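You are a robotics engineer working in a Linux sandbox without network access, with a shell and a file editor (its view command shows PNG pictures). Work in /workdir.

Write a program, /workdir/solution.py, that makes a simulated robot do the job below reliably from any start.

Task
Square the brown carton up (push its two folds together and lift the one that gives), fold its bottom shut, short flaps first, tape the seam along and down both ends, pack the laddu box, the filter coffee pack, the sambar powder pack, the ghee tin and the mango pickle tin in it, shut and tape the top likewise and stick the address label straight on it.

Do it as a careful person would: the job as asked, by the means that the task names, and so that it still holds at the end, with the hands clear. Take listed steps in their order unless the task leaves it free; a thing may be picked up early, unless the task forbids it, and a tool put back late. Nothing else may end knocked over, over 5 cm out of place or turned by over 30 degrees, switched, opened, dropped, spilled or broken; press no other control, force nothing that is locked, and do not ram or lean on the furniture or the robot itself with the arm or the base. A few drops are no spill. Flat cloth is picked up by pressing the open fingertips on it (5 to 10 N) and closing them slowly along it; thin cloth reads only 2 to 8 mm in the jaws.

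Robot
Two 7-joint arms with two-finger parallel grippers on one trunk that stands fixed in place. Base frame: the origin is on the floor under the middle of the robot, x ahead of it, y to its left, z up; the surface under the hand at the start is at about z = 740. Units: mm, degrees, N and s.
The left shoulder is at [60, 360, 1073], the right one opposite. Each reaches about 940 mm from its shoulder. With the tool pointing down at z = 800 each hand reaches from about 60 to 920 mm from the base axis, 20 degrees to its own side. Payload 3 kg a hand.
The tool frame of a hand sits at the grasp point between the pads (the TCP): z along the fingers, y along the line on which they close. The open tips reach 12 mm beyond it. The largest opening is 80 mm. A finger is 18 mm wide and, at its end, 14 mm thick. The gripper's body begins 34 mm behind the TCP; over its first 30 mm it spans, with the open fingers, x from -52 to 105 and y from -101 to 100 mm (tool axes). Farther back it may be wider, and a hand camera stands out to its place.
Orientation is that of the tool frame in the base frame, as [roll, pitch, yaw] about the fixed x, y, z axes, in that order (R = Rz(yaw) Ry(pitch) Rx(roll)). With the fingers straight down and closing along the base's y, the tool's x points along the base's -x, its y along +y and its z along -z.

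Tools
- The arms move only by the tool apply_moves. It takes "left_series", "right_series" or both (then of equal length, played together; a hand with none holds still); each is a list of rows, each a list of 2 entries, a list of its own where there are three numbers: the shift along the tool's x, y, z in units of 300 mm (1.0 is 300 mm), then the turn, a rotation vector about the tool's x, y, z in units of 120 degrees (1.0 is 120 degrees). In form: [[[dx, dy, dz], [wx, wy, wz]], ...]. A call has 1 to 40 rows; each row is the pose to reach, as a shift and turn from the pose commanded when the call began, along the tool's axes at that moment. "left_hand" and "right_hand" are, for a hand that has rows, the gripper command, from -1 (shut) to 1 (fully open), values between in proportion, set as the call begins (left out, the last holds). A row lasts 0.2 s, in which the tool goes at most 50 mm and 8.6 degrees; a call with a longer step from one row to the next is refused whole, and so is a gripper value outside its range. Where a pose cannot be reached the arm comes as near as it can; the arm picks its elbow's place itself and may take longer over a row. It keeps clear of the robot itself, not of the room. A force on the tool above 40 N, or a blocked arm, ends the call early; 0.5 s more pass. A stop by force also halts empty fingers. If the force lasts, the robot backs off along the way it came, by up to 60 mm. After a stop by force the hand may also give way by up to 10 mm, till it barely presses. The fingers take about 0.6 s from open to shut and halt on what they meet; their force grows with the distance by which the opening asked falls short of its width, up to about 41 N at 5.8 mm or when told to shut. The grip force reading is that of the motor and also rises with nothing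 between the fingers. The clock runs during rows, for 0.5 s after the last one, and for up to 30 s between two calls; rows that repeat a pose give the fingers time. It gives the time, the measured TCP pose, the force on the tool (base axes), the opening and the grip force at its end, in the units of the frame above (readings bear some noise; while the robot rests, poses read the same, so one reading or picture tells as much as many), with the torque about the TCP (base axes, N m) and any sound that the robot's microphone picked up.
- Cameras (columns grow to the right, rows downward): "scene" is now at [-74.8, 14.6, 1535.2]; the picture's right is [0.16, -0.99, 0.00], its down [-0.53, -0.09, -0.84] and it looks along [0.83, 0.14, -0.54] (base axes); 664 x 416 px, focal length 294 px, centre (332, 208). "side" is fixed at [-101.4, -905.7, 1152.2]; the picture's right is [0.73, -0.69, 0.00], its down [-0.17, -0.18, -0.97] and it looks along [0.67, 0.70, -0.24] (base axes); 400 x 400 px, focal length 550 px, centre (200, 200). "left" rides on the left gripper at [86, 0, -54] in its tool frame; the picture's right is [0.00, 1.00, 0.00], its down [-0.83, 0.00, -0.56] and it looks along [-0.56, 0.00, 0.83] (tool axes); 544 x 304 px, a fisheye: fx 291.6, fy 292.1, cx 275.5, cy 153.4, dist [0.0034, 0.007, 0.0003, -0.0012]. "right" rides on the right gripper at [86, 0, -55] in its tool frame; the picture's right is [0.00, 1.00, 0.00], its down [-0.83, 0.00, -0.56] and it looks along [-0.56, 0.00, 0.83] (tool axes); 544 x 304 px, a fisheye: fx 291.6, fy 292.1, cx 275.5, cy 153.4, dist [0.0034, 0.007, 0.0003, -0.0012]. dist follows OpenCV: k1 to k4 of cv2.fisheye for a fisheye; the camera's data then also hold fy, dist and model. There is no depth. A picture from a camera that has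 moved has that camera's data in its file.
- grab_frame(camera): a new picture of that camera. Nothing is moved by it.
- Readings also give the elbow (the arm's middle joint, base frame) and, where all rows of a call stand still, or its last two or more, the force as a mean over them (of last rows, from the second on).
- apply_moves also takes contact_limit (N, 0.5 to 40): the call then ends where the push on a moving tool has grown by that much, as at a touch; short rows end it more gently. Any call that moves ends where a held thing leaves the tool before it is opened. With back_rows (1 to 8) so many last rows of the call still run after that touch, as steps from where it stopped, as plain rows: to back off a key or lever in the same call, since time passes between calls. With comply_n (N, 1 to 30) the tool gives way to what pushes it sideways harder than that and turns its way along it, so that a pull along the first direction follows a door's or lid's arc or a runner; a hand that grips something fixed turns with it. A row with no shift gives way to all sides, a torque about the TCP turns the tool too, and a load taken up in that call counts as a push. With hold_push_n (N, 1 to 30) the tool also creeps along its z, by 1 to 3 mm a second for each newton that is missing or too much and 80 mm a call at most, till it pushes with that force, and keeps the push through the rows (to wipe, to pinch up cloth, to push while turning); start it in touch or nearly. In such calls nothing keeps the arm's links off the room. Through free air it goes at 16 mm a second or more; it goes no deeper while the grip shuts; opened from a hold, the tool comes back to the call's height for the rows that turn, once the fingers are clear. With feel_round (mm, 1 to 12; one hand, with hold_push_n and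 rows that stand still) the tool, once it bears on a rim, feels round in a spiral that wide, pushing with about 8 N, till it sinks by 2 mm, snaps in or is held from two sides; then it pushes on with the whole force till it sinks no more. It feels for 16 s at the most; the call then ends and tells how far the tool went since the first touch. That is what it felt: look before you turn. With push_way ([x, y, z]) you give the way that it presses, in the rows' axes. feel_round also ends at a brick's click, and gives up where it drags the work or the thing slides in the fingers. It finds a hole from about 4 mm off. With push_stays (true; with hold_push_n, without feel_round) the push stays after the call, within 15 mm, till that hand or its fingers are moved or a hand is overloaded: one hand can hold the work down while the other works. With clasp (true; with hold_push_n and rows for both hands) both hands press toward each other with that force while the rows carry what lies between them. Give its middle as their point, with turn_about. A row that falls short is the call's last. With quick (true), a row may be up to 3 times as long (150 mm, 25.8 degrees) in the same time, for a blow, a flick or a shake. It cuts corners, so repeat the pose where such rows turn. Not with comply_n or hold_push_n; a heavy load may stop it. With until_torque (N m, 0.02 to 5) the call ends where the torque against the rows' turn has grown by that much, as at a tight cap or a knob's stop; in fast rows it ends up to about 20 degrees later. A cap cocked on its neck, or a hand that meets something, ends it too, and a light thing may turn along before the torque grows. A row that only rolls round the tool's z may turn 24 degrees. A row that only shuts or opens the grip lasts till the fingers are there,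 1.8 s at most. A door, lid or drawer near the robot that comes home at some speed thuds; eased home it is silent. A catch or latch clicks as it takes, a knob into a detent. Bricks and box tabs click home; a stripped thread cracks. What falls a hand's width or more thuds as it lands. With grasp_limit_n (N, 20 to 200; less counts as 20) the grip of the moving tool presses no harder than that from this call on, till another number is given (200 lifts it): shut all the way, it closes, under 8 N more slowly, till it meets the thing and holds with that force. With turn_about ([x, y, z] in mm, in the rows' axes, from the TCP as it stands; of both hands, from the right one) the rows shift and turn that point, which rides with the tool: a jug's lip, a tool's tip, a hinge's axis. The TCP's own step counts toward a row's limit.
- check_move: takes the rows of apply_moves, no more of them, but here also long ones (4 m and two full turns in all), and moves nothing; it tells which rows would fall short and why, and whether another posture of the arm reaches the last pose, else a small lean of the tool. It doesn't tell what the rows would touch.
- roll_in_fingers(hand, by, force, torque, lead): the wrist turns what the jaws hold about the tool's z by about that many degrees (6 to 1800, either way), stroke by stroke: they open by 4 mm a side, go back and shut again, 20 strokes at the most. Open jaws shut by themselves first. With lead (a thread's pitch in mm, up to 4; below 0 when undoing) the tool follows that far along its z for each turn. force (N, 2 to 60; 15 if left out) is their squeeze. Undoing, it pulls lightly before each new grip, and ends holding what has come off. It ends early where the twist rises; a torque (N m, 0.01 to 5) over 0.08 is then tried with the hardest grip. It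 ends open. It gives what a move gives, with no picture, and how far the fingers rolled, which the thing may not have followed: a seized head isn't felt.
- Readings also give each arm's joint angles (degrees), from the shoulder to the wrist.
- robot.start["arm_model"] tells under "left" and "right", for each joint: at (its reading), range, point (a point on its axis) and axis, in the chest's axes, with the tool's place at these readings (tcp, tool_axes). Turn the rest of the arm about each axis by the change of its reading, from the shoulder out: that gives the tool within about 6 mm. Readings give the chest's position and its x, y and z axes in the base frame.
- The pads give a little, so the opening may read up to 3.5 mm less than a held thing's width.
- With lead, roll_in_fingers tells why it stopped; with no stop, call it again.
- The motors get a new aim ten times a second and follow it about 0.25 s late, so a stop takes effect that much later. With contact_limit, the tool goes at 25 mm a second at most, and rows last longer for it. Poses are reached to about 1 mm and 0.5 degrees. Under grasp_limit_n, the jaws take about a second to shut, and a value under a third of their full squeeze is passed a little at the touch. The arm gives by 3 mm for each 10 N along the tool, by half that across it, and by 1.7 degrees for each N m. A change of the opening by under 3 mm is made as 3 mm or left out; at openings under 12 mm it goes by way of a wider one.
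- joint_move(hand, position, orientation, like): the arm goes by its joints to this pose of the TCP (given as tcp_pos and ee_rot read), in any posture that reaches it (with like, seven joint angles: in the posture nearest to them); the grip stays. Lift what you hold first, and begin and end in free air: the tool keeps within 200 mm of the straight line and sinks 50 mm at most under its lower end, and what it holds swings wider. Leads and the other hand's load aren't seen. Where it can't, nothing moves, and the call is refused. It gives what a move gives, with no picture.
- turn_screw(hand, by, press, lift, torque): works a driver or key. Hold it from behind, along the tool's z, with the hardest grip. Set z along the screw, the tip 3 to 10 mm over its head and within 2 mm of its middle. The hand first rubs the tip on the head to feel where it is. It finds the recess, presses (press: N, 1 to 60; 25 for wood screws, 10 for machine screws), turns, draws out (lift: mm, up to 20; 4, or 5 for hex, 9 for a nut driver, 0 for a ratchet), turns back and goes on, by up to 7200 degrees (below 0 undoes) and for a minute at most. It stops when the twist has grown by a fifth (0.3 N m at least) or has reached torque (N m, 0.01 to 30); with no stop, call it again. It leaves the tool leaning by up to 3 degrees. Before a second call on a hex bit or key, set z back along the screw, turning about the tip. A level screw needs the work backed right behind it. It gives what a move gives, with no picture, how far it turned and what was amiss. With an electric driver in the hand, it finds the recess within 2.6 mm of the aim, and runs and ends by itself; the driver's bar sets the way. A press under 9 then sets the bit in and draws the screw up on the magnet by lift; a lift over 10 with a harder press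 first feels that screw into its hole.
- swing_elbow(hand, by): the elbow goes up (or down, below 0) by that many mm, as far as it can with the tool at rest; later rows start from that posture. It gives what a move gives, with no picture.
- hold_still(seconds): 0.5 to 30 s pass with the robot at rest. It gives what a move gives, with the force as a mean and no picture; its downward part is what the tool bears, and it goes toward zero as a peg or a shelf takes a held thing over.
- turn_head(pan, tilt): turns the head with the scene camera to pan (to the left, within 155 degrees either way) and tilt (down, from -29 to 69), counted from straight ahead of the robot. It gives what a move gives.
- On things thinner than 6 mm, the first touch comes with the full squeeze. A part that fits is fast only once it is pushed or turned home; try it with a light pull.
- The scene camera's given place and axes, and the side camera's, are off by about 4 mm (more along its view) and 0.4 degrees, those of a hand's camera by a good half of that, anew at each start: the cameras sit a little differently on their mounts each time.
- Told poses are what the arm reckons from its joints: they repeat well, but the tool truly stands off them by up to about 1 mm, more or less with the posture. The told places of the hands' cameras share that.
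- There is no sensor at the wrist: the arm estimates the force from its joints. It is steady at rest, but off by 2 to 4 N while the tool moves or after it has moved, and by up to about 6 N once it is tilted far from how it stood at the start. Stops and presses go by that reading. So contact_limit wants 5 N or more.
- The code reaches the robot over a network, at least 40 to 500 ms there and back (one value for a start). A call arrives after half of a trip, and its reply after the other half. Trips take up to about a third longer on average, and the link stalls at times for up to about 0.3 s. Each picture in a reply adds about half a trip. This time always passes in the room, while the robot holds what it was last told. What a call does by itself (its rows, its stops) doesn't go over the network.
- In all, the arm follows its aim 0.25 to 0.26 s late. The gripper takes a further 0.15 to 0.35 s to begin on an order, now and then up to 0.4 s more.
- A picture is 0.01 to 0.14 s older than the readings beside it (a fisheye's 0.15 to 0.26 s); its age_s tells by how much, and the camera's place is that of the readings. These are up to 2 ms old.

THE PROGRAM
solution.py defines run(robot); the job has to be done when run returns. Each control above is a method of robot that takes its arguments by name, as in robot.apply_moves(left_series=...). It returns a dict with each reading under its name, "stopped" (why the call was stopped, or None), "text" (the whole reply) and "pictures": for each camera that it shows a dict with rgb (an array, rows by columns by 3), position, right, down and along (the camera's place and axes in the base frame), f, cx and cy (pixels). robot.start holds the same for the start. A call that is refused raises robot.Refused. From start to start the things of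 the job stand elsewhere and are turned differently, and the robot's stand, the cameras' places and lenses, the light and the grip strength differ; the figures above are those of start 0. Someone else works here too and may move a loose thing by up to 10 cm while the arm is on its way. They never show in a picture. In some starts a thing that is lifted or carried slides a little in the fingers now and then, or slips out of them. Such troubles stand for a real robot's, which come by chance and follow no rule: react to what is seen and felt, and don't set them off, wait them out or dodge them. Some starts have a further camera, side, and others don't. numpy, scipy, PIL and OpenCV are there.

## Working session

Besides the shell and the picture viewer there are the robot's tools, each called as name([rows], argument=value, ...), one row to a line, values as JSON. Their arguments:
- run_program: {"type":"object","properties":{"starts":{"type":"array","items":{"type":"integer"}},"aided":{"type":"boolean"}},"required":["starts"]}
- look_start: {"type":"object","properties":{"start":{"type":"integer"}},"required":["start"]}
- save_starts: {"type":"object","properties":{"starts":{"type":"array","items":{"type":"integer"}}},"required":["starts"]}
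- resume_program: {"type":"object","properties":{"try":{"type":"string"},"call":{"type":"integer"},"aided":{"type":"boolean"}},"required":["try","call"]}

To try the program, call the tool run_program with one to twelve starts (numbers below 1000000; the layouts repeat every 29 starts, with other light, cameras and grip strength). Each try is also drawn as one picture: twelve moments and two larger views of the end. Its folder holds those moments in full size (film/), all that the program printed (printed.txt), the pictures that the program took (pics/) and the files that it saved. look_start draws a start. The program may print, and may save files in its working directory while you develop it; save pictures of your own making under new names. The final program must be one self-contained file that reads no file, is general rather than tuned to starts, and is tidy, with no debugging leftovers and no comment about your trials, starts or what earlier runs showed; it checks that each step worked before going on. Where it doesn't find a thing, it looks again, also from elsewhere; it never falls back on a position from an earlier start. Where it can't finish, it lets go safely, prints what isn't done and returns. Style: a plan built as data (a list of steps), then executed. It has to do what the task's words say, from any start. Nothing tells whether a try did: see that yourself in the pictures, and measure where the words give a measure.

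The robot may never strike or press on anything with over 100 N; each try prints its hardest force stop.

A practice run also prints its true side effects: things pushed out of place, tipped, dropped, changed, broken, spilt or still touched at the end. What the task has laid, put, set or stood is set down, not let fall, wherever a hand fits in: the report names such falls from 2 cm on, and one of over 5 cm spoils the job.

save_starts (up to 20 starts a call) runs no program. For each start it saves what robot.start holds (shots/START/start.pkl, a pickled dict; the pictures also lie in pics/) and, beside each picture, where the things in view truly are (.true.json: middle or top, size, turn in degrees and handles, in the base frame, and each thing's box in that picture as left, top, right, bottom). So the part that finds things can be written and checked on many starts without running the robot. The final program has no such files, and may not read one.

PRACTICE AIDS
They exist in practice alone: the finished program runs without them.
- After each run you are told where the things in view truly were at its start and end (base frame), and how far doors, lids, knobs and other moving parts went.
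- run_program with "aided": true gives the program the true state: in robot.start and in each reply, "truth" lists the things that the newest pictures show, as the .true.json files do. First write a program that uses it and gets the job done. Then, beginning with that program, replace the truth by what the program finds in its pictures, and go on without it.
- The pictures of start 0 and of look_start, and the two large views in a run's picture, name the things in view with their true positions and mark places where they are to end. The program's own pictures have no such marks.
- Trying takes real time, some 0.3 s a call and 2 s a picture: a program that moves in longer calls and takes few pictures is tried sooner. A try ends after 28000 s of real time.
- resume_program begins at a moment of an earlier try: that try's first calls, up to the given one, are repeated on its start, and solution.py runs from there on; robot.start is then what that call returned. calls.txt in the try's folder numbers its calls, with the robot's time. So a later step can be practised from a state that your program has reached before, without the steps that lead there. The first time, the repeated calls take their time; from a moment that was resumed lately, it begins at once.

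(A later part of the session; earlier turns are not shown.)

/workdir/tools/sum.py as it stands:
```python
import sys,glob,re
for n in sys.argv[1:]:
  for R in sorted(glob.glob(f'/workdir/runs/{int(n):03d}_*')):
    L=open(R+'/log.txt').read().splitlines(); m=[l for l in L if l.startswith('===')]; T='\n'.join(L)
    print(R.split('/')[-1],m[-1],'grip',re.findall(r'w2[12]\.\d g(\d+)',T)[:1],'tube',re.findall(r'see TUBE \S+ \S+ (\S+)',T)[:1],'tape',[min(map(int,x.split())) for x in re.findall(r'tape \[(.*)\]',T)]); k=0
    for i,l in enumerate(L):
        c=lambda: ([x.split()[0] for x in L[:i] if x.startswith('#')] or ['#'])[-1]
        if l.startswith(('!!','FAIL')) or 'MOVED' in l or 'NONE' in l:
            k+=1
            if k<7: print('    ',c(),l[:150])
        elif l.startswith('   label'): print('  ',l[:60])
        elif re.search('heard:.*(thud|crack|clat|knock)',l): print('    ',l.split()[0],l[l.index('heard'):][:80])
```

run_program(starts=[203,205,206,207,208,209,210,213,215,216], aided=true)

```text
start 203: the program ran to its end; ended at 953 s after 386 calls; force stops 1, the hardest at 40 N; side effects: none; picture: runs/131_start203/film.png
truly, at the start (base frame, mm): brown carton middle [691.0, -83.0, 742.0], turned -103.0 degrees; laddu box middle [623.0, 234.0, 757.0], turned 3.0 degrees; brown carton inside top [648.0, -74.0, 818.0], turned -103.0 degrees; filter coffee pack middle [640.0, 134.0, 758.0], turned -11.0 degrees; sambar powder pack middle [863.0, 215.0, 755.0], turned 23.0 degrees; ghee tin middle [741.0, 135.0, 760.0], turned -68.0 degrees; mango pickle tin middle [884.0, 97.0, 760.0], turned -103.0 degrees; address label middle [912.0, -229.0, 815.0], turned -107.0 degrees; brown carton back bottom flap middle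 [572.0, -210.0, 751.0], turned to 0.0 degrees (shut 90.0, open 0.0); brown carton back wall middle [659.0, -230.0, 751.0], turned to 178.0 degrees (shut 90.0, open 0.0); brown carton front bottom flap middle [605.0, -64.0, 742.0], turned to 0.0 degrees (shut 90.0, open 0.0); brown carton left bottom flap middle [616.0, -31.0, 748.0], turned to 0.0 degrees (shut 90.0, open 0.0); brown carton left wall middle [699.0, -49.0, 748.0], turned to 2.0 degrees (shut 90.0, open 0.0); brown carton back top flap middle [745.0, -249.0, 751.0], turned to 0.0 degrees (shut 90.0, open 0.0); brown carton front top flap middle [778.0, -103.0, 742.0], turned to 0.0 degrees (shut 90.0, open 0.0); brown carton left top flap middle [782.0, -68.0, 748.0], turned to 0.0 degrees (shut 90.0, open 0.0)
truly, at the end (base frame, mm): brown carton middle [770.0, 42.0, 792.0], turned -94.0 degrees; address label middle [660.0, 41.0, 845.0], turned -4.0 degrees; brown carton back top flap middle [654.0, 47.0, 843.0], turned to 90.2 degrees (shut 90.0, open 0.0); brown carton left top flap middle [699.0, 119.0, 839.0], turned to 89.9 degrees (shut 90.0, open 0.0); brown carton front top flap middle [732.0, 45.0, 843.0], turned to 90.2 degrees (shut 90.0, open 0.0); brown carton right top flap middle [687.0, -28.0, 839.0], turned to 89.9 degrees (shut 90.0, open 0.0); brown carton back wall middle [616.0, 49.0, 792.0], turned to 91.5 degrees (shut 90.0, open 0.0); brown carton left wall middle [701.0, 157.0, 792.0], turned to 88.5 degrees (shut 90.0, open 0.0); brown carton right wall middle [685.0, -66.0, 792.0], turned to 88.5 degrees (shut 90.0, open 0.0)
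truly, parts that move: brown carton back bottom flap turns from 90 (shut) to 0 (open) degrees: 0 at the start, -0.6 to 90.3 on the way, 90 at the end; brown carton back wall turns from 90 (shut) to 0 (open) degrees: 178 at the start, 45.4 to 178 on the way, 91.5 at the end; brown carton front bottom flap turns from 90 (shut) to 0 (open) degrees: 0 at the start, -0.1 to 90.3 on the way, 90 at the end; brown carton left bottom flap turns from 90 (shut) to 0 (open) degrees: 0 at the start, 0 to 139.7 on the way, 89.7 at the end; brown carton left wall turns from 90 (shut) to 0 (open) degrees: 2 at the start, 2 to 134.6 on the way, 88.5 at the end; brown carton back top flap turns from 90 (shut) to 0 (open) degrees: 0 at the start, -101.4 to 90.3 on the way, 90.2 at the end; brown carton front top flap turns from 90 (shut) to 0 (open) degrees: 0 at the start, -101.9 to 90.3 on the way, 90.2 at the end; brown carton left top flap turns from 90 (shut) to 0 (open) degrees: 0 at the start, -103.3 to 101.8 on the way, 89.9 at the end

start 205: the program ran to its end; ended at 965 s after 372 calls; force stops 1, the hardest at 40 N; side effects: none; picture: runs/131_start205/film.png
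truly, at the start (base frame, mm): brown carton middle [678.0, -86.0, 742.0], turned -83.0 degrees; laddu box middle [645.0, 296.0, 757.0], turned 11.0 degrees; brown carton inside top [634.0, -91.0, 818.0], turned -83.0 degrees; filter coffee pack middle [660.0, 121.0, 758.0], turned -2.0 degrees; sambar powder pack middle [839.0, 240.0, 755.0], turned -23.0 degrees; ghee tin middle [753.0, 148.0, 760.0], turned -94.0 degrees; mango pickle tin middle [843.0, 135.0, 760.0], turned -89.0 degrees; address label middle [901.0, -281.0, 815.0], turned -118.0 degrees; brown carton back bottom flap middle [608.0, -245.0, 751.0], turned to 0.0 degrees (shut 90.0, open 0.0); brown carton back wall middle [696.0, -234.0, 751.0], turned to 178.0 degrees (shut 90.0, open 0.0); brown carton front bottom flap middle [590.0, -96.0, 742.0], turned to 0.0 degrees (shut 90.0, open 0.0); brown carton left bottom flap middle [590.0, -61.0, 748.0], turned to 0.0 degrees (shut 90.0, open 0.0); brown carton back top flap middle [784.0, -224.0, 751.0], turned to 0.0 degrees (shut 90.0, open 0.0); brown carton left wall middle [674.0, -51.0, 748.0], turned to 2.0 degrees (shut 90.0, open 0.0); brown carton front top flap middle [766.0, -75.0, 742.0], turned to 0.0 degrees (shut 90.0, open 0.0); brown carton left top flap middle [758.0, -41.0, 748.0], turned to 0.0 degrees (shut 90.0, open 0.0)
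truly, at the end (base frame, mm): brown carton middle [775.0, 59.0, 792.0], turned -95.0 degrees; address label middle [667.0, 74.0, 845.0], turned -5.0 degrees; brown carton back top flap middle [660.0, 67.0, 843.0], turned to 90.0 degrees (shut 90.0, open 0.0); brown carton left top flap middle [705.0, 138.0, 839.0], turned to 89.7 degrees (shut 90.0, open 0.0); brown carton front top flap middle [737.0, 63.0, 843.0], turned to 90.0 degrees (shut 90.0, open 0.0); brown carton right top flap middle [692.0, -9.0, 839.0], turned to 89.7 degrees (shut 90.0, open 0.0); brown carton back wall middle [621.0, 70.0, 792.0], turned to 90.9 degrees (shut 90.0, open 0.0); brown carton left wall middle [707.0, 176.0, 792.0], turned to 89.1 degrees (shut 90.0, open 0.0); brown carton right wall middle [689.0, -47.0, 792.0], turned to 89.1 degrees (shut 90.0, open 0.0)
truly, parts that move: brown carton back bottom flap turns from 90 (shut) to 0 (open) degrees: 0 at the start, 0 to 90.3 on the way, 90 at the end; brown carton back wall turns from 90 (shut) to 0 (open) degrees: 178 at the start, 45 to 178 on the way, 90.9 at the end; brown carton front bottom flap turns from 90 (shut) to 0 (open) degrees: 0 at the start, 0 to 90.3 on the way, 90 at the end; brown carton left bottom flap turns from 90 (shut) to 0 (open) degrees: 0 at the start, 0 to 138.1 on the way, 89.7 at the end; brown carton back top flap turns from 90 (shut) to 0 (open) degrees: 0 at the start, -100.6 to 90.1 on the way, 90 at the end; brown carton left wall turns from 90 (shut) to 0 (open) degrees: 2 at the start, 2 to 135 on the way, 89.1 at the end; brown carton front top flap turns from 90 (shut) to 0 (open) degrees: 0 at the start, -101 to 90.1 on the way, 90 at the end; brown carton left top flap turns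 from 90 (shut) to 0 (open) degrees: 0 at the start, -103.3 to 101.7 on the way, 89.7 at the end

start 206: the program ran to its end; ended at 864 s after 380 calls; force stops 0; side effects: none; picture: runs/131_start206/film.png
truly, at the start (base frame, mm): brown carton middle [735.0, -113.0, 742.0], turned -123.0 degrees; laddu box middle [655.0, 303.0, 757.0], turned 23.0 degrees; brown carton inside top [698.0, -88.0, 818.0], turned -123.0 degrees; filter coffee pack middle [652.0, 180.0, 758.0], turned -22.0 degrees; sambar powder pack middle [797.0, 273.0, 755.0], turned -3.0 degrees; ghee tin middle [795.0, 98.0, 760.0], turned -91.0 degrees; mango pickle tin middle [866.0, 195.0, 760.0], turned -87.0 degrees; address label middle [897.0, -261.0, 815.0], turned -88.0 degrees; brown carton back bottom flap middle [579.0, -190.0, 751.0], turned to 0.0 degrees (shut 90.0, open 0.0); brown carton right bottom flap middle [563.0, -221.0, 744.0], turned to -0.0 degrees (shut 90.0, open 0.0); brown carton back wall middle [653.0, -238.0, 751.0], turned to 178.0 degrees (shut 90.0, open 0.0); brown carton front bottom flap middle [661.0, -64.0, 742.0], turned to 0.0 degrees (shut 90.0, open 0.0); brown carton left bottom flap middle [683.0, -37.0, 748.0], turned to 0.0 degrees (shut 90.0, open 0.0); brown carton back top flap middle [727.0, -287.0, 751.0], turned to 0.0 degrees (shut 90.0, open 0.0); brown carton left wall middle [754.0, -83.0, 748.0], turned to 2.0 degrees (shut 90.0, open 0.0); brown carton front top flap middle [809.0, -161.0, 742.0], turned to 0.0 degrees (shut 90.0, open 0.0)
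truly, at the end (base frame, mm): brown carton middle [755.0, -91.0, 792.0], turned -95.0 degrees; address label middle [646.0, -82.0, 845.0], turned -4.0 degrees; brown carton left top flap middle [685.0, -13.0, 839.0], turned to 89.7 degrees (shut 90.0, open 0.0); brown carton right top flap middle [671.0, -160.0, 839.0], turned to 89.7 degrees (shut 90.0, open 0.0); brown carton back top flap middle [640.0, -86.0, 843.0], turned to 90.0 degrees (shut 90.0, open 0.0); brown carton left wall middle [687.0, 25.0, 792.0], turned to 88.4 degrees (shut 90.0, open 0.0); brown carton right wall middle [669.0, -198.0, 792.0], turned to 88.4 degrees (shut 90.0, open 0.0); brown carton front top flap middle [717.0, -88.0, 843.0], turned to 90.0 degrees (shut 90.0, open 0.0); brown carton back wall middle [602.0, -82.0, 792.0], turned to 91.6 degrees (shut 90.0, open 0.0); red tape gun middle [735.0, -471.0, 769.0], turned 3.0 degrees
truly, parts that move: brown carton back bottom flap turns from 90 (shut) to 0 (open) degrees: 0 at the start, 0 to 90.3 on the way, 90 at the end; brown carton right bottom flap turns from 90 (shut) to 0 (open) degrees: -0 at the start, -0.1 to 138.4 on the way, 89.7 at the end; brown carton back wall turns from 90 (shut) to 0 (open) degrees: 178 at the start, 45 to 178 on the way, 91.6 at the end; brown carton front bottom flap turns from 90 (shut) to 0 (open) degrees: 0 at the start, 0 to 90.3 on the way, 90 at the end; brown carton left bottom flap turns from 90 (shut) to 0 (open) degrees: 0 at the start, 0 to 135.4 on the way, 89.7 at the end; brown carton back top flap turns from 90 (shut) to 0 (open) degrees: 0 at the start, -101.1 to 90 on the way, 90 at the end; brown carton left wall turns from 90 (shut) to 0 (open) degrees: 2 at the start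, 2 to 135 on the way, 88.4 at the end; brown carton front top flap turns from 90 (shut) to 0 (open) degrees: 0 at the start, -101.1 to 90 on the way, 90 at the end

start 207: the program ran to its end; ended at 977 s after 427 calls; force stops 0; side effects: none; picture: runs/131_start207/film.png
truly, at the start (base frame, mm): brown carton middle [671.0, -129.0, 742.0], turned -88.0 degrees; laddu box middle [702.0, 211.0, 757.0], turned -15.0 degrees; brown carton inside top [627.0, -130.0, 818.0], turned -88.0 degrees; filter coffee pack middle [702.0, 62.0, 758.0], turned 18.0 degrees; sambar powder pack middle [828.0, 226.0, 755.0], turned -6.0 degrees; ghee tin middle [804.0, 50.0, 760.0], turned -96.0 degrees; mango pickle tin middle [881.0, 113.0, 760.0], turned -80.0 degrees; address label middle [963.0, -311.0, 815.0], turned -118.0 degrees; brown carton back bottom flap middle [587.0, -281.0, 751.0], turned to 0.0 degrees (shut 90.0, open 0.0); brown carton front bottom flap middle [582.0, -132.0, 742.0], turned to 0.0 degrees (shut 90.0, open 0.0); brown carton left bottom flap middle [585.0, -96.0, 748.0], turned to 0.0 degrees (shut 90.0, open 0.0); brown carton back wall middle [676.0, -278.0, 751.0], turned to 178.0 degrees (shut 90.0, open 0.0); brown carton right bottom flap middle [593.0, -316.0, 744.0], turned to -0.0 degrees (shut 90.0, open 0.0); brown carton left wall middle [670.0, -94.0, 748.0], turned to 2.0 degrees (shut 90.0, open 0.0); brown carton right wall middle [677.0, -314.0, 744.0], turned to 2.0 degrees (shut 90.0, open 0.0); brown carton back top flap middle [765.0, -275.0, 751.0], turned to 0.0 degrees (shut 90.0, open 0.0)
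truly, at the end (base frame, mm): brown carton middle [759.0, 72.0, 792.0], turned -94.0 degrees; address label middle [645.0, 71.0, 845.0], turned -4.0 degrees; brown carton back top flap middle [643.0, 75.0, 843.0], turned to 90.2 degrees (shut 90.0, open 0.0); brown carton left top flap middle [689.0, 148.0, 839.0], turned to 89.9 degrees (shut 90.0, open 0.0); brown carton front top flap middle [721.0, 75.0, 843.0], turned to 90.2 degrees (shut 90.0, open 0.0); brown carton right top flap middle [675.0, 2.0, 839.0], turned to 89.9 degrees (shut 90.0, open 0.0); brown carton back wall middle [605.0, 78.0, 792.0], turned to 92.1 degrees (shut 90.0, open 0.0); brown carton left wall middle [690.0, 187.0, 792.0], turned to 87.9 degrees (shut 90.0, open 0.0); brown carton right wall middle [673.0, -36.0, 792.0], turned to 87.9 degrees (shut 90.0, open 0.0)
truly, parts that move: brown carton back bottom flap turns from 90 (shut) to 0 (open) degrees: 0 at the start, 0 to 90.3 on the way, 90 at the end; brown carton front bottom flap turns from 90 (shut) to 0 (open) degrees: 0 at the start, 0 to 90.3 on the way, 90 at the end; brown carton left bottom flap turns from 90 (shut) to 0 (open) degrees: 0 at the start, 0 to 137.1 on the way, 89.7 at the end; brown carton back wall turns from 90 (shut) to 0 (open) degrees: 178 at the start, 45 to 178 on the way, 92.1 at the end; brown carton right bottom flap turns from 90 (shut) to 0 (open) degrees: -0 at the start, -0.1 to 138.1 on the way, 89.7 at the end; brown carton left wall turns from 90 (shut) to 0 (open) degrees: 2 at the start, 2 to 135 on the way, 87.9 at the end; brown carton right wall turns from 90 (shut) to 0 (open) degrees: 2 at the start, 2 to 135 on the way, 87.9 at the end; brown carton back top flap turns from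 90 (shut) to 0 (open) degrees: 0 at the start, -101 to 90.3 on the way, 90.2 at the end

start 208: the program ran to its end; ended at 1231 s after 564 calls; force stops 0; side effects: none; picture: runs/131_start208/film.png
truly, at the start (base frame, mm): brown carton middle [678.0, -94.0, 742.0], turned -96.0 degrees; laddu box middle [629.0, 221.0, 757.0], turned -1.0 degrees; brown carton inside top [634.0, -90.0, 818.0], turned -96.0 degrees; filter coffee pack middle [651.0, 107.0, 758.0], turned 5.0 degrees; sambar powder pack middle [868.0, 180.0, 755.0], turned 28.0 degrees; ghee tin middle [756.0, 130.0, 760.0], turned -103.0 degrees; mango pickle tin middle [889.0, 64.0, 760.0], turned -63.0 degrees; address label middle [914.0, -191.0, 815.0], turned -107.0 degrees; brown carton back wall middle [663.0, -243.0, 751.0], turned to 178.0 degrees (shut 90.0, open 0.0); brown carton back bottom flap middle [574.0, -234.0, 751.0], turned to 0.0 degrees (shut 90.0, open 0.0); brown carton right wall middle [659.0, -278.0, 744.0], turned to 2.0 degrees (shut 90.0, open 0.0); brown carton back top flap middle [751.0, -252.0, 751.0], turned to 0.0 degrees (shut 90.0, open 0.0); brown carton right bottom flap middle [575.0, -270.0, 744.0], turned to -0.0 degrees (shut 90.0, open 0.0); brown carton right top flap middle [744.0, -287.0, 744.0], turned to -0.0 degrees (shut 90.0, open 0.0); brown carton left wall middle [681.0, -59.0, 748.0], turned to 2.0 degrees (shut 90.0, open 0.0); brown carton front bottom flap middle [590.0, -85.0, 742.0], turned to 0.0 degrees (shut 90.0, open 0.0)
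truly, at the end (base frame, mm): brown carton middle [765.0, 88.0, 792.0], turned -95.0 degrees; address label middle [654.0, 95.0, 845.0], turned -5.0 degrees; brown carton back top flap middle [649.0, 93.0, 843.0], turned to 90.0 degrees (shut 90.0, open 0.0); brown carton left top flap middle [696.0, 166.0, 839.0], turned to 89.7 degrees (shut 90.0, open 0.0); brown carton front top flap middle [727.0, 92.0, 843.0], turned to 90.0 degrees (shut 90.0, open 0.0); brown carton right top flap middle [680.0, 19.0, 839.0], turned to 89.7 degrees (shut 90.0, open 0.0); brown carton back wall middle [611.0, 97.0, 792.0], turned to 92.2 degrees (shut 90.0, open 0.0); brown carton left wall middle [698.0, 204.0, 792.0], turned to 87.8 degrees (shut 90.0, open 0.0); brown carton right wall middle [677.0, -19.0, 792.0], turned to 87.8 degrees (shut 90.0, open 0.0); red tape gun middle [766.0, -458.0, 769.0], turned -7.0 degrees
truly, parts that move: brown carton back wall turns from 90 (shut) to 0 (open) degrees: 178 at the start, 45 to 178 on the way, 92.2 at the end; brown carton back bottom flap turns from 90 (shut) to 0 (open) degrees: 0 at the start, 0 to 90.1 on the way, 90 at the end; brown carton right wall turns from 90 (shut) to 0 (open) degrees: 2 at the start, 2 to 135 on the way, 87.8 at the end; brown carton back top flap turns from 90 (shut) to 0 (open) degrees: 0 at the start, -99.5 to 90.1 on the way, 90 at the end; brown carton right bottom flap turns from 90 (shut) to 0 (open) degrees: -0 at the start, -0.1 to 144.5 on the way, 89.7 at the end; brown carton right top flap turns from 90 (shut) to 0 (open) degrees: -0 at the start, -103.7 to 101.8 on the way, 89.7 at the end; brown carton left wall turns from 90 (shut) to 0 (open) degrees: 2 at the start, 2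 to 135 on the way, 87.8 at the end; brown carton front bottom flap turns from 90 (shut) to 0 (open) degrees: 0 at the start, 0 to 90.3 on the way, 90 at the end
Trouble in 'tape the bottom': the arm stopped: stopped in row 16 (right hand): the held thing left the tool; the commanded pose is now the measured one
Trouble in 'pack the filter coffee pack': the arm stopped: stopped in row 5 (left hand): the held thing left the tool; the commanded pose is now the measured one
Trouble in 'tape the top': the arm stopped: stopped in row 11 (right hand): the held thing left the tool; the commanded pose is now the measured one
Trouble in 'tape the top': the tape does not take on the end wall

start 209: the program ran to its end; ended at 832 s after 372 calls; force stops 0; side effects: none; picture: runs/131_start209/film.png
truly, at the start (base frame, mm): brown carton middle [699.0, -58.0, 742.0], turned -105.0 degrees; laddu box middle [612.0, 271.0, 757.0], turned 4.0 degrees; brown carton inside top [656.0, -46.0, 818.0], turned -105.0 degrees; filter coffee pack middle [630.0, 131.0, 758.0], turned 6.0 degrees; sambar powder pack middle [757.0, 293.0, 755.0], turned -29.0 degrees; ghee tin middle [782.0, 161.0, 760.0], turned -59.0 degrees; mango pickle tin middle [879.0, 143.0, 760.0], turned -126.0 degrees; address label middle [959.0, -299.0, 815.0], turned -104.0 degrees; brown carton back wall middle [659.0, -203.0, 751.0], turned to 178.0 degrees (shut 90.0, open 0.0); brown carton right wall middle [650.0, -237.0, 744.0], turned to 2.0 degrees (shut 90.0, open 0.0); brown carton back top flap middle [745.0, -226.0, 751.0], turned to 0.0 degrees (shut 90.0, open 0.0); brown carton right top flap middle [732.0, -259.0, 744.0], turned to -0.0 degrees (shut 90.0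, open 0.0); brown carton back bottom flap middle [574.0, -179.0, 751.0], turned to 0.0 degrees (shut 90.0, open 0.0); brown carton right bottom flap middle [568.0, -214.0, 744.0], turned to -0.0 degrees (shut 90.0, open 0.0); brown carton left bottom flap middle [627.0, -2.0, 748.0], turned to 0.0 degrees (shut 90.0, open 0.0); brown carton front top flap middle [785.0, -82.0, 742.0], turned to 0.0 degrees (shut 90.0, open 0.0)
truly, at the end (base frame, mm): brown carton middle [763.0, -36.0, 792.0], turned -94.0 degrees; address label middle [654.0, -28.0, 845.0], turned -4.0 degrees; brown carton left top flap middle [692.0, 42.0, 839.0], turned to 89.9 degrees (shut 90.0, open 0.0); brown carton back top flap middle [648.0, -29.0, 843.0], turned to 90.2 degrees (shut 90.0, open 0.0); brown carton front top flap middle [725.0, -33.0, 843.0], turned to 90.2 degrees (shut 90.0, open 0.0); brown carton left wall middle [694.0, 80.0, 792.0], turned to 89.4 degrees (shut 90.0, open 0.0); brown carton back wall middle [610.0, -27.0, 792.0], turned to 90.6 degrees (shut 90.0, open 0.0); brown carton right top flap middle [681.0, -105.0, 839.0], turned to 89.9 degrees (shut 90.0, open 0.0); brown carton right wall middle [679.0, -143.0, 792.0], turned to 89.4 degrees (shut 90.0, open 0.0)
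truly, parts that move: brown carton back wall turns from 90 (shut) to 0 (open) degrees: 178 at the start, 45 to 178 on the way, 90.6 at the end; brown carton right wall turns from 90 (shut) to 0 (open) degrees: 2 at the start, 2 to 135 on the way, 89.4 at the end; brown carton back top flap turns from 90 (shut) to 0 (open) degrees: 0 at the start, -100.4 to 90.3 on the way, 90.2 at the end; brown carton right top flap turns from 90 (shut) to 0 (open) degrees: -0 at the start, -103.3 to 101.6 on the way, 89.9 at the end; brown carton back bottom flap turns from 90 (shut) to 0 (open) degrees: 0 at the start, 0 to 90.3 on the way, 90 at the end; brown carton right bottom flap turns from 90 (shut) to 0 (open) degrees: -0 at the start, -0.1 to 134.3 on the way, 89.7 at the end; brown carton left bottom flap turns from 90 (shut) to 0 (open) degrees: 0 at the start, 0 to 138.9 on the way, 89.7 at the end; brown carton front top flap turns from 90 (shut) to 0 (open) degrees: 0 at the start, -101.1 to 90.3 on the way, 90.2 at the end

start 210: the program ran to its end; ended at 860 s after 375 calls; force stops 0; side effects: none; picture: runs/131_start210/film.png
truly, at the start (base frame, mm): brown carton middle [690.0, -77.0, 742.0], turned -105.0 degrees; laddu box middle [640.0, 273.0, 757.0], turned 21.0 degrees; brown carton inside top [647.0, -66.0, 818.0], turned -105.0 degrees; filter coffee pack middle [645.0, 107.0, 758.0], turned 4.0 degrees; sambar powder pack middle [819.0, 269.0, 755.0], turned -13.0 degrees; ghee tin middle [747.0, 169.0, 760.0], turned -93.0 degrees; mango pickle tin middle [841.0, 146.0, 760.0], turned -59.0 degrees; address label middle [897.0, -246.0, 815.0], turned -94.0 degrees; brown carton back bottom flap middle [565.0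, -199.0, 751.0], turned to 0.0 degrees (shut 90.0, open 0.0); brown carton right bottom flap middle [560.0, -234.0, 744.0], turned to -0.0 degrees (shut 90.0, open 0.0); brown carton back wall middle [651.0, -222.0, 751.0], turned to 178.0 degrees (shut 90.0, open 0.0); brown carton front bottom flap middle [605.0, -54.0, 742.0], turned to 0.0 degrees (shut 90.0, open 0.0); brown carton back top flap middle [737.0, -245.0, 751.0], turned to 0.0 degrees (shut 90.0, open 0.0); brown carton left bottom flap middle [618.0, -21.0, 748.0], turned to 0.0 degrees (shut 90.0, open 0.0); brown carton left wall middle [700.0, -43.0, 748.0], turned to 2.0 degrees (shut 90.0, open 0.0); brown carton front top flap middle [776.0, -101.0, 742.0], turned to 0.0 degrees (shut 90.0, open 0.0)
truly, at the end (base frame, mm): brown carton middle [752.0, -45.0, 792.0], turned -91.0 degrees; address label middle [641.0, -42.0, 845.0], turned -1.0 degrees; brown carton left top flap middle [676.0, 30.0, 839.0], turned to 89.7 degrees (shut 90.0, open 0.0); brown carton back top flap middle [636.0, -42.0, 843.0], turned to 90.0 degrees (shut 90.0, open 0.0); brown carton front top flap middle [713.0, -44.0, 843.0], turned to 90.0 degrees (shut 90.0, open 0.0); brown carton left wall middle [677.0, 68.0, 792.0], turned to 90.0 degrees (shut 90.0, open 0.0); brown carton right top flap middle [673.0, -117.0, 839.0], turned to 89.7 degrees (shut 90.0, open 0.0); brown carton back wall middle [598.0, -42.0, 792.0], turned to 90.0 degrees (shut 90.0, open 0.0); brown carton right wall middle [672.0, -155.0, 792.0], turned to 90.0 degrees (shut 90.0, open 0.0)
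truly, parts that move: brown carton back bottom flap turns from 90 (shut) to 0 (open) degrees: 0 at the start, 0 to 90.2 on the way, 90 at the end; brown carton right bottom flap turns from 90 (shut) to 0 (open) degrees: -0 at the start, -0.1 to 138.2 on the way, 89.7 at the end; brown carton back wall turns from 90 (shut) to 0 (open) degrees: 178 at the start, 45 to 178 on the way, 90 at the end; brown carton front bottom flap turns from 90 (shut) to 0 (open) degrees: 0 at the start, 0 to 90.3 on the way, 90 at the end; brown carton back top flap turns from 90 (shut) to 0 (open) degrees: 0 at the start, -99.4 to 90.1 on the way, 90 at the end; brown carton left bottom flap turns from 90 (shut) to 0 (open) degrees: 0 at the start, 0 to 134.9 on the way, 89.7 at the end; brown carton left wall turns from 90 (shut) to 0 (open) degrees: 2 at the start, 2 to 135 on the way, 90 at the end; brown carton front top flap turns from 90 (shut) to 0 (open) degrees: 0 at the start, -100.8 to 90.1 on the way, 90 at the end

start 213: the program ran to its end; ended at 896 s after 380 calls; force stops 0; side effects: none; picture: runs/131_start213/film.png
truly, at the start (base frame, mm): brown carton middle [719.0, -102.0, 742.0], turned -111.0 degrees; laddu box middle [612.0, 208.0, 757.0], turned 2.0 degrees; brown carton inside top [677.0, -86.0, 818.0], turned -111.0 degrees; filter coffee pack middle [662.0, 105.0, 758.0], turned -2.0 degrees; sambar powder pack middle [751.0, 249.0, 755.0], turned 13.0 degrees; ghee tin middle [760.0, 123.0, 760.0], turned -94.0 degrees; mango pickle tin middle [834.0, 119.0, 760.0], turned -91.0 degrees; address label middle [914.0, -265.0, 815.0], turned -106.0 degrees; brown carton back bottom flap middle [583.0, -211.0, 751.0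], turned to 0.0 degrees (shut 90.0, open 0.0); brown carton right bottom flap middle [574.0, -245.0, 744.0], turned to -0.0 degrees (shut 90.0, open 0.0); brown carton back wall middle [666.0, -242.0, 751.0], turned to 178.0 degrees (shut 90.0, open 0.0); brown carton left bottom flap middle [652.0, -39.0, 748.0], turned to 0.0 degrees (shut 90.0, open 0.0); brown carton front bottom flap middle [636.0, -71.0, 742.0], turned to 0.0 degrees (shut 90.0, open 0.0); brown carton left wall middle [731.0, -69.0, 748.0], turned to 2.0 degrees (shut 90.0, open 0.0); brown carton back top flap middle [749.0, -274.0, 751.0], turned to 0.0 degrees (shut 90.0, open 0.0); brown carton front top flap middle [802.0, -133.0, 742.0], turned to 0.0 degrees (shut 90.0, open 0.0)
truly, at the end (base frame, mm): brown carton middle [755.0, 13.0, 792.0], turned -89.0 degrees; address label middle [642.0, 20.0, 845.0], turned 2.0 degrees; brown carton left top flap middle [676.0, 87.0, 839.0], turned to 89.7 degrees (shut 90.0, open 0.0); brown carton back top flap middle [640.0, 14.0, 843.0], turned to 90.0 degrees (shut 90.0, open 0.0); brown carton front top flap middle [717.0, 13.0, 843.0], turned to 90.0 degrees (shut 90.0, open 0.0); brown carton left wall middle [676.0, 125.0, 792.0], turned to 91.1 degrees (shut 90.0, open 0.0); brown carton right top flap middle [681.0, -60.0, 839.0], turned to 89.7 degrees (shut 90.0, open 0.0); brown carton back wall middle [602.0, 13.0, 792.0], turned to 88.9 degrees (shut 90.0, open 0.0); brown carton right wall middle [681.0, -99.0, 792.0], turned to 91.1 degrees (shut 90.0, open 0.0)
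truly, parts that move: brown carton back bottom flap turns from 90 (shut) to 0 (open) degrees: 0 at the start, 0 to 90.3 on the way, 90 at the end; brown carton right bottom flap turns from 90 (shut) to 0 (open) degrees: -0 at the start, -0.1 to 142.7 on the way, 89.7 at the end; brown carton back wall turns from 90 (shut) to 0 (open) degrees: 178 at the start, 45 to 178 on the way, 88.9 at the end; brown carton left bottom flap turns from 90 (shut) to 0 (open) degrees: 0 at the start, 0 to 133.7 on the way, 89.7 at the end; brown carton front bottom flap turns from 90 (shut) to 0 (open) degrees: 0 at the start, 0 to 90.3 on the way, 90 at the end; brown carton left wall turns from 90 (shut) to 0 (open) degrees: 2 at the start, 2 to 135 on the way, 91.1 at the end; brown carton back top flap turns from 90 (shut) to 0 (open) degrees: 0 at the start, -100.3 to 90 on the way, 90 at the end; brown carton front top flap turns from 90 (shut) to 0 (open) degrees: 0 at the start, -103.7 to 90 on the way, 90 at the end

start 215: the program ran to its end; ended at 1303 s after 487 calls; force stops 0; side effects: none; picture: runs/131_start215/film.png
truly, at the start (base frame, mm): brown carton middle [729.0, -115.0, 742.0], turned -104.0 degrees; laddu box middle [624.0, 279.0, 757.0], turned -32.0 degrees; brown carton inside top [686.0, -104.0, 818.0], turned -104.0 degrees; filter coffee pack middle [612.0, 155.0, 758.0], turned -26.0 degrees; sambar powder pack middle [771.0, 253.0, 755.0], turned -9.0 degrees; ghee tin middle [762.0, 81.0, 760.0], turned -83.0 degrees; mango pickle tin middle [854.0, 137.0, 760.0], turned -76.0 degrees; address label middle [891.0, -285.0, 815.0], turned -95.0 degrees; brown carton back bottom flap middle [606.0, -239.0, 751.0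], turned to 0.0 degrees (shut 90.0, open 0.0); brown carton right bottom flap middle [601.0, -274.0, 744.0], turned to -0.0 degrees (shut 90.0, open 0.0); brown carton front bottom flap middle [643.0, -93.0, 742.0], turned to 0.0 degrees (shut 90.0, open 0.0); brown carton back wall middle [692.0, -260.0, 751.0], turned to 178.0 degrees (shut 90.0, open 0.0); brown carton left bottom flap middle [655.0, -60.0, 748.0], turned to 0.0 degrees (shut 90.0, open 0.0); brown carton right wall middle [684.0, -295.0, 744.0], turned to 2.0 degrees (shut 90.0, open 0.0); brown carton left wall middle [737.0, -81.0, 748.0], turned to 2.0 degrees (shut 90.0, open 0.0); brown carton back top flap middle [779.0, -282.0, 751.0], turned to 0.0 degrees (shut 90.0, open 0.0)
truly, at the end (base frame, mm): brown carton middle [754.0, -78.0, 792.0], turned -93.0 degrees; address label middle [642.0, -75.0, 845.0], turned -3.0 degrees; brown carton left top flap middle [681.0, -1.0, 839.0], turned to 89.9 degrees (shut 90.0, open 0.0); brown carton back top flap middle [638.0, -73.0, 843.0], turned to 90.2 degrees (shut 90.0, open 0.0); brown carton right top flap middle [673.0, -148.0, 839.0], turned to 89.9 degrees (shut 90.0, open 0.0); brown carton left wall middle [683.0, 37.0, 792.0], turned to 89.6 degrees (shut 90.0, open 0.0); brown carton front top flap middle [716.0, -76.0, 843.0], turned to 90.2 degrees (shut 90.0, open 0.0); brown carton right wall middle [671.0, -186.0, 792.0], turned to 89.6 degrees (shut 90.0, open 0.0); brown carton back wall middle [600.0, -71.0, 792.0], turned to 90.4 degrees (shut 90.0, open 0.0)
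truly, parts that move: brown carton back bottom flap turns from 90 (shut) to 0 (open) degrees: 0 at the start, 0 to 90.3 on the way, 90 at the end; brown carton right bottom flap turns from 90 (shut) to 0 (open) degrees: -0 at the start, -0.1 to 138.8 on the way, 89.7 at the end; brown carton front bottom flap turns from 90 (shut) to 0 (open) degrees: 0 at the start, 0 to 90.3 on the way, 90 at the end; brown carton back wall turns from 90 (shut) to 0 (open) degrees: 178 at the start, 45 to 178 on the way, 90.4 at the end; brown carton left bottom flap turns from 90 (shut) to 0 (open) degrees: 0 at the start, 0 to 137 on the way, 89.7 at the end; brown carton right wall turns from 90 (shut) to 0 (open) degrees: 2 at the start, 2 to 135 on the way, 89.6 at the end; brown carton left wall turns from 90 (shut) to 0 (open) degrees: 2 at the start, 2 to 135 on the way, 89.6 at the end; brown carton back top flap turns from 90 (shut) to 0 (open) degrees: 0 at the start, -100.4 to 90.3 on the way, 90.2 at the end
Trouble in 'tape the bottom': the arm stopped: stopped in row 14 (right hand): the held thing left the tool; the commanded pose is now the measured one
Trouble in 'tape the top': the arm stopped: stopped in row 21 (right hand): the held thing left the tool; the commanded pose is now the measured one

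start 216: the program ran to its end; ended at 1109 s after 461 calls; force stops 0; side effects: none; picture: runs/131_start216/film.png
truly, at the start (base frame, mm): brown carton middle [650.0, -264.0, 742.0], turned -65.0 degrees; laddu box middle [649.0, 27.0, 757.0], turned 18.0 degrees; brown carton inside top [610.0, -283.0, 818.0], turned -65.0 degrees; filter coffee pack middle [606.0, -88.0, 758.0], turned -13.0 degrees; sambar powder pack middle [790.0, 79.0, 755.0], turned -3.0 degrees; ghee tin middle [768.0, -72.0, 760.0], turned -116.0 degrees; mango pickle tin middle [887.0, -29.0, 760.0], turned -111.0 degrees; address label middle [914.0, -450.0, 815.0], turned -103.0 degrees; brown carton back bottom flap middle [634.0, -438.0, 751.0], turned to 0.0 degrees (shut 90.0, open 0.0); brown carton front bottom flap middle [570.0, -302.0, 742.0], turned to 0.0 degrees (shut 90.0, open 0.0); brown carton left bottom flap middle [558.0, -269.0, 748.0], turned to 0.0 degrees (shut 90.0, open 0.0); brown carton right bottom flap middle [653.0, -468.0, 744.0], turned to -0.0 degrees (shut 90.0, open 0.0); brown carton back wall middle [714.0, -399.0, 751.0], turned to 178.0 degrees (shut 90.0, open 0.0); brown carton left wall middle [635.0, -232.0, 748.0], turned to 2.0 degrees (shut 90.0, open 0.0); brown carton back top flap middle [795.0, -361.0, 751.0], turned to 0.0 degrees (shut 90.0, open 0.0); brown carton front top flap middle [730.0, -226.0, 742.0], turned to 0.0 degrees (shut 90.0, open 0.0)
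truly, at the end (base frame, mm): brown carton middle [756.0, -141.0, 792.0], turned -94.0 degrees; address label middle [643.0, -144.0, 845.0], turned -4.0 degrees; brown carton right top flap middle [674.0, -211.0, 839.0], turned to 89.7 degrees (shut 90.0, open 0.0); brown carton back top flap middle [641.0, -137.0, 843.0], turned to 90.0 degrees (shut 90.0, open 0.0); brown carton left top flap middle [685.0, -64.0, 839.0], turned to 89.7 degrees (shut 90.0, open 0.0); brown carton right wall middle [672.0, -249.0, 792.0], turned to 88.6 degrees (shut 90.0, open 0.0); brown carton front top flap middle [718.0, -139.0, 843.0], turned to 90.0 degrees (shut 90.0, open 0.0); brown carton left wall middle [686.0, -26.0, 792.0], turned to 88.6 degrees (shut 90.0, open 0.0); brown carton back wall middle [603.0, -135.0, 792.0], turned to 91.4 degrees (shut 90.0, open 0.0)
truly, parts that move: brown carton back bottom flap turns from 90 (shut) to 0 (open) degrees: 0 at the start, 0 to 90.3 on the way, 90 at the end; brown carton front bottom flap turns from 90 (shut) to 0 (open) degrees: 0 at the start, 0 to 90.3 on the way, 90 at the end; brown carton left bottom flap turns from 90 (shut) to 0 (open) degrees: 0 at the start, 0 to 142.8 on the way, 89.7 at the end; brown carton right bottom flap turns from 90 (shut) to 0 (open) degrees: -0 at the start, -0.1 to 132.3 on the way, 89.7 at the end; brown carton back wall turns from 90 (shut) to 0 (open) degrees: 178 at the start, 45 to 178 on the way, 91.4 at the end; brown carton left wall turns from 90 (shut) to 0 (open) degrees: 2 at the start, 2 to 135 on the way, 88.6 at the end; brown carton back top flap turns from 90 (shut) to 0 (open) degrees: 0 at the start, -100.8 to 90 on the way, 90 at the end; brown carton front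 top flap turns from 90 (shut) to 0 (open) degrees: 0 at the start, -101.6 to 90 on the way, 90 at the end
```

```bash
cd /workdir; python3 tools/sum.py 131; grep -n "passed its limit" -B3 -A3 runs/131_start203/log.txt runs/131_start205/log.txt | cut -c1-260
```

```text
131_start203 === end @384 t=952 real=1224 grip ['32'] tube ['[-16]'] tape [31, 80, 98, 29, 84, 92]
      label [-33.4  -6.2   0. ] -89.71875050434284 0.9774332
      label [-33.   -6.2   0. ] 89.82024922466928 0.9903221
      label [-33.3  -6.4   0. ] 89.99384256238193 0.9897269
131_start205 === end @370 t=964 real=1210 grip ['38'] tube ['[-20]'] tape [33, 83, 96, 24, 77, 94]
      label [-31.1   5.3   0. ] 89.93635872418776 0.9804764
      label [-31.3   5.4   0. ] 89.87659778350968 0.97555256
      label [-31.2   6.    0. ] 89.33806437821687 0.97424626
131_start206 === end @378 t=863 real=1102 grip ['43'] tube ['[-13]'] tape [28, 72, 96, 23, 82, 91]
      label [-33.4   2.8   0. ] -89.74179361977593 0.96126294
      label [-33.4   3.4   0. ] 89.96965194069429 0.9536741
      label [-33.4   2.4   0. ] -89.96816682815484 0.9634831
131_start207 === end @425 t=977 real=1225 grip ['22'] tube ['[-16]'] tape [36, 74, 89, 34, 89, 88]
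      label [-35.4  -8.2   0. ] 89.35131478032207 0.9815673
      label [-35.   -7.9   0. ] 89.55786353822123 0.9788611
      label [-35.   -7.9   0. ] 89.43960142817087 0.9725698
131_start208 === end @562 t=1231 real=1492 grip ['37'] tube ['[-12]'] tape [30, 81, 88, 24, 87, 85]
     #129 !! Trouble in 'tape the bottom': the arm stopped: stopped in row 16 (right hand): the held thing left the tool; the commanded pose is now the measured
     #274 !! Trouble in 'pack the filter coffee pack': the arm stopped: stopped in row 5 (left hand): the held thing left the tool; the commanded pose is now th
     #407 !! Trouble in 'tape the top': the arm stopped: stopped in row 11 (right hand): the held thing left the tool; the commanded pose is now the measured on
     #451 !! Trouble in 'tape the top': the tape does not take on the end wall
      label [-34.4  -0.4   0. ] 89.79337496855328 0.9761312
      label [-33.7   0.5   0. ] 89.52703752419032 0.98315656
      label [-34.5  -0.8   0. ] 89.9053806136904 0.9847815
131_start209 === end @370 t=832 real=1085 grip ['31'] tube ['[-18]'] tape [30, 85, 103, 28, 93, 83]
      label [-31.5   0.7   0. ] 89.81524915612755 0.93140423
      label [-31.3   1.    0. ] 89.46650698521131 0.9706664
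      label [-31.1   0.4   0. ] 89.53531404164113 0.9609669
131_start210 === end @373 t=859 real=1110 grip ['21'] tube ['[-13]'] tape [29, 74, 94, 28, 78, 97]
      label [-32.2   0.2   0. ] -89.97982260882986 0.97847915
      label [-32.3   0.8   0. ] -89.95733117461072 0.98024225
      label [-32.3   0.8   0. ] 89.8515843558871 0.98039603
131_start213 === end @378 t=895 real=1147 grip ['35'] tube ['[-12]'] tape [26, 80, 87, 24, 80, 86]
     #181    see filter coffee pack [601,114] -1.1  m0.93 s1.00 err[-0.6  2.7] -0.1 MOVED 62
      label [-36.8   8.7   0. ] 89.72642043521512 0.95174855
      label [-35.8   8.5   0. ] -89.2883383548893 0.95515585
      label [-36.8   8.9   0. ] 89.77732859347441 0.94708097
131_start215 === end @485 t=1301 real=1532 grip ['24'] tube ['[-14]'] tape [30, 76, 93, 29, 81, 94]
     #91 !! Trouble in 'tape the bottom': the arm stopped: stopped in row 14 (right hand): the held thing left the tool; the commanded pose is now the measured
     #239    see ghee tin [775,151] -2.8  m0.95 s1.00 err[0.4 0.9] 73.2 MOVED 72
     #342 !! Trouble in 'tape the top': the arm stopped: stopped in row 21 (right hand): the held thing left the tool; the commanded pose is now the measured on
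      label [-33.7  -1.9   0. ] 89.9214285057484 0.9903412
      label [-33.2  -2.1   0. ] 89.99210934454021 0.9885572
      label [-33.3  -2.2   0. ] 89.89610534777401 0.9808118
131_start216 === end @459 t=1108 real=1338 grip ['41'] tube ['[-16]'] tape [32, 68, 92, 27, 72, 85]
     #123    see TUBE [645,-223] -10.4 [-16] m0.99 s1.00 err[ 1.5 -3.6] -0.4 MOVED 26
      label [-35.   -8.1   0. ] 89.79282976773197 0.98175955
      label [-35.2  -8.2   0. ] -89.99606339782082 0.9826857
      label [-35.1  -8.1   0. ] 89.84391645422829 0.98102057
runs/131_start203/log.txt-35-#37 L[715,20,810] F[0,7,-1] R[635,-352,772] e[-1,-3,-1]/0 F[-1,-8,-1] | C[689,-92,770]-13t14 lw=23 
runs/131_start203/log.txt-36-#38 L[666,-109,874] R[607,-390,877] | C[643,-210,804]-12t34 lw=93 
runs/131_start203/log.txt-37-#39 L[661,-136,904] R[616,-345,897] | C[641,-224,820]-12t46 lw=124 
runs/131_start203/log.txt:38:#40 L[663,-136,907] e[3,4,2]/1 R[623,-318,902] e[-2,-10,0]/1 | C[643,-222,823]-12t48 lw=135 stopped in row 11 (left hand): the force on the tool passed its limit at 40 N (the reading
runs/131_start203/log.txt-39-#41 L[672,-83,812] R[627,-295,905] F[0,-2,4] | C[647,-200,776]-12t18 lw=115 
runs/131_start203/log.txt-40-#42 L[677,-54,812] | C[648,-196,742]-12 lw=98 
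runs/131_start203/log.txt-41-#43 L[684,-25,842] F[-1,-1,4] R[618,-335,923] | C[648,-196,742]-12 lw=84 
--
runs/131_start205/log.txt-21-#23 L[705,21,809] e[1,3,-1]/0 F[0,6,0] R[641,-354,772] e[0,-3,-1]/1 F[2,-6,-3] | C[685,-93,769]-10t14 lw=23 
runs/131_start205/log.txt-22-#24 L[661,-111,875] F[-1,4,1] R[613,-393,877] | C[642,-213,804]-10t34 lw=93 
runs/131_start205/log.txt-23-#25 L[657,-138,904] R[620,-349,896] | C[640,-227,820]-10t46 lw=124 
runs/131_start205/log.txt:24:#26 L[659,-137,908] e[4,5,3]/0 F[-3,4,2] R[627,-319,901] e[0,-8,0]/1 | C[643,-223,824]-10t49 lw=135 stopped in row 11 (left hand): the force on the tool passed its limit at 40 N (the reading
runs/131_start205/log.txt-25-#27 L[665,-85,811] R[629,-298,904] | C[645,-203,776]-10t18 lw=116 
runs/131_start205/log.txt-26-#28 L[670,-56,812] | C[643,-213,742]-10 lw=103 
runs/131_start205/log.txt-27-#29 L[675,-26,842] R[622,-337,924] | C[643,-213,742]-10 lw=85 
```

```bash
cd /workdir; sed -n '/^#400 /,/^#500 /p' runs/131_start208/log.txt | grep -v " J[lr] " | cut -c1-210 | head -90
```

```text
(no output)
```

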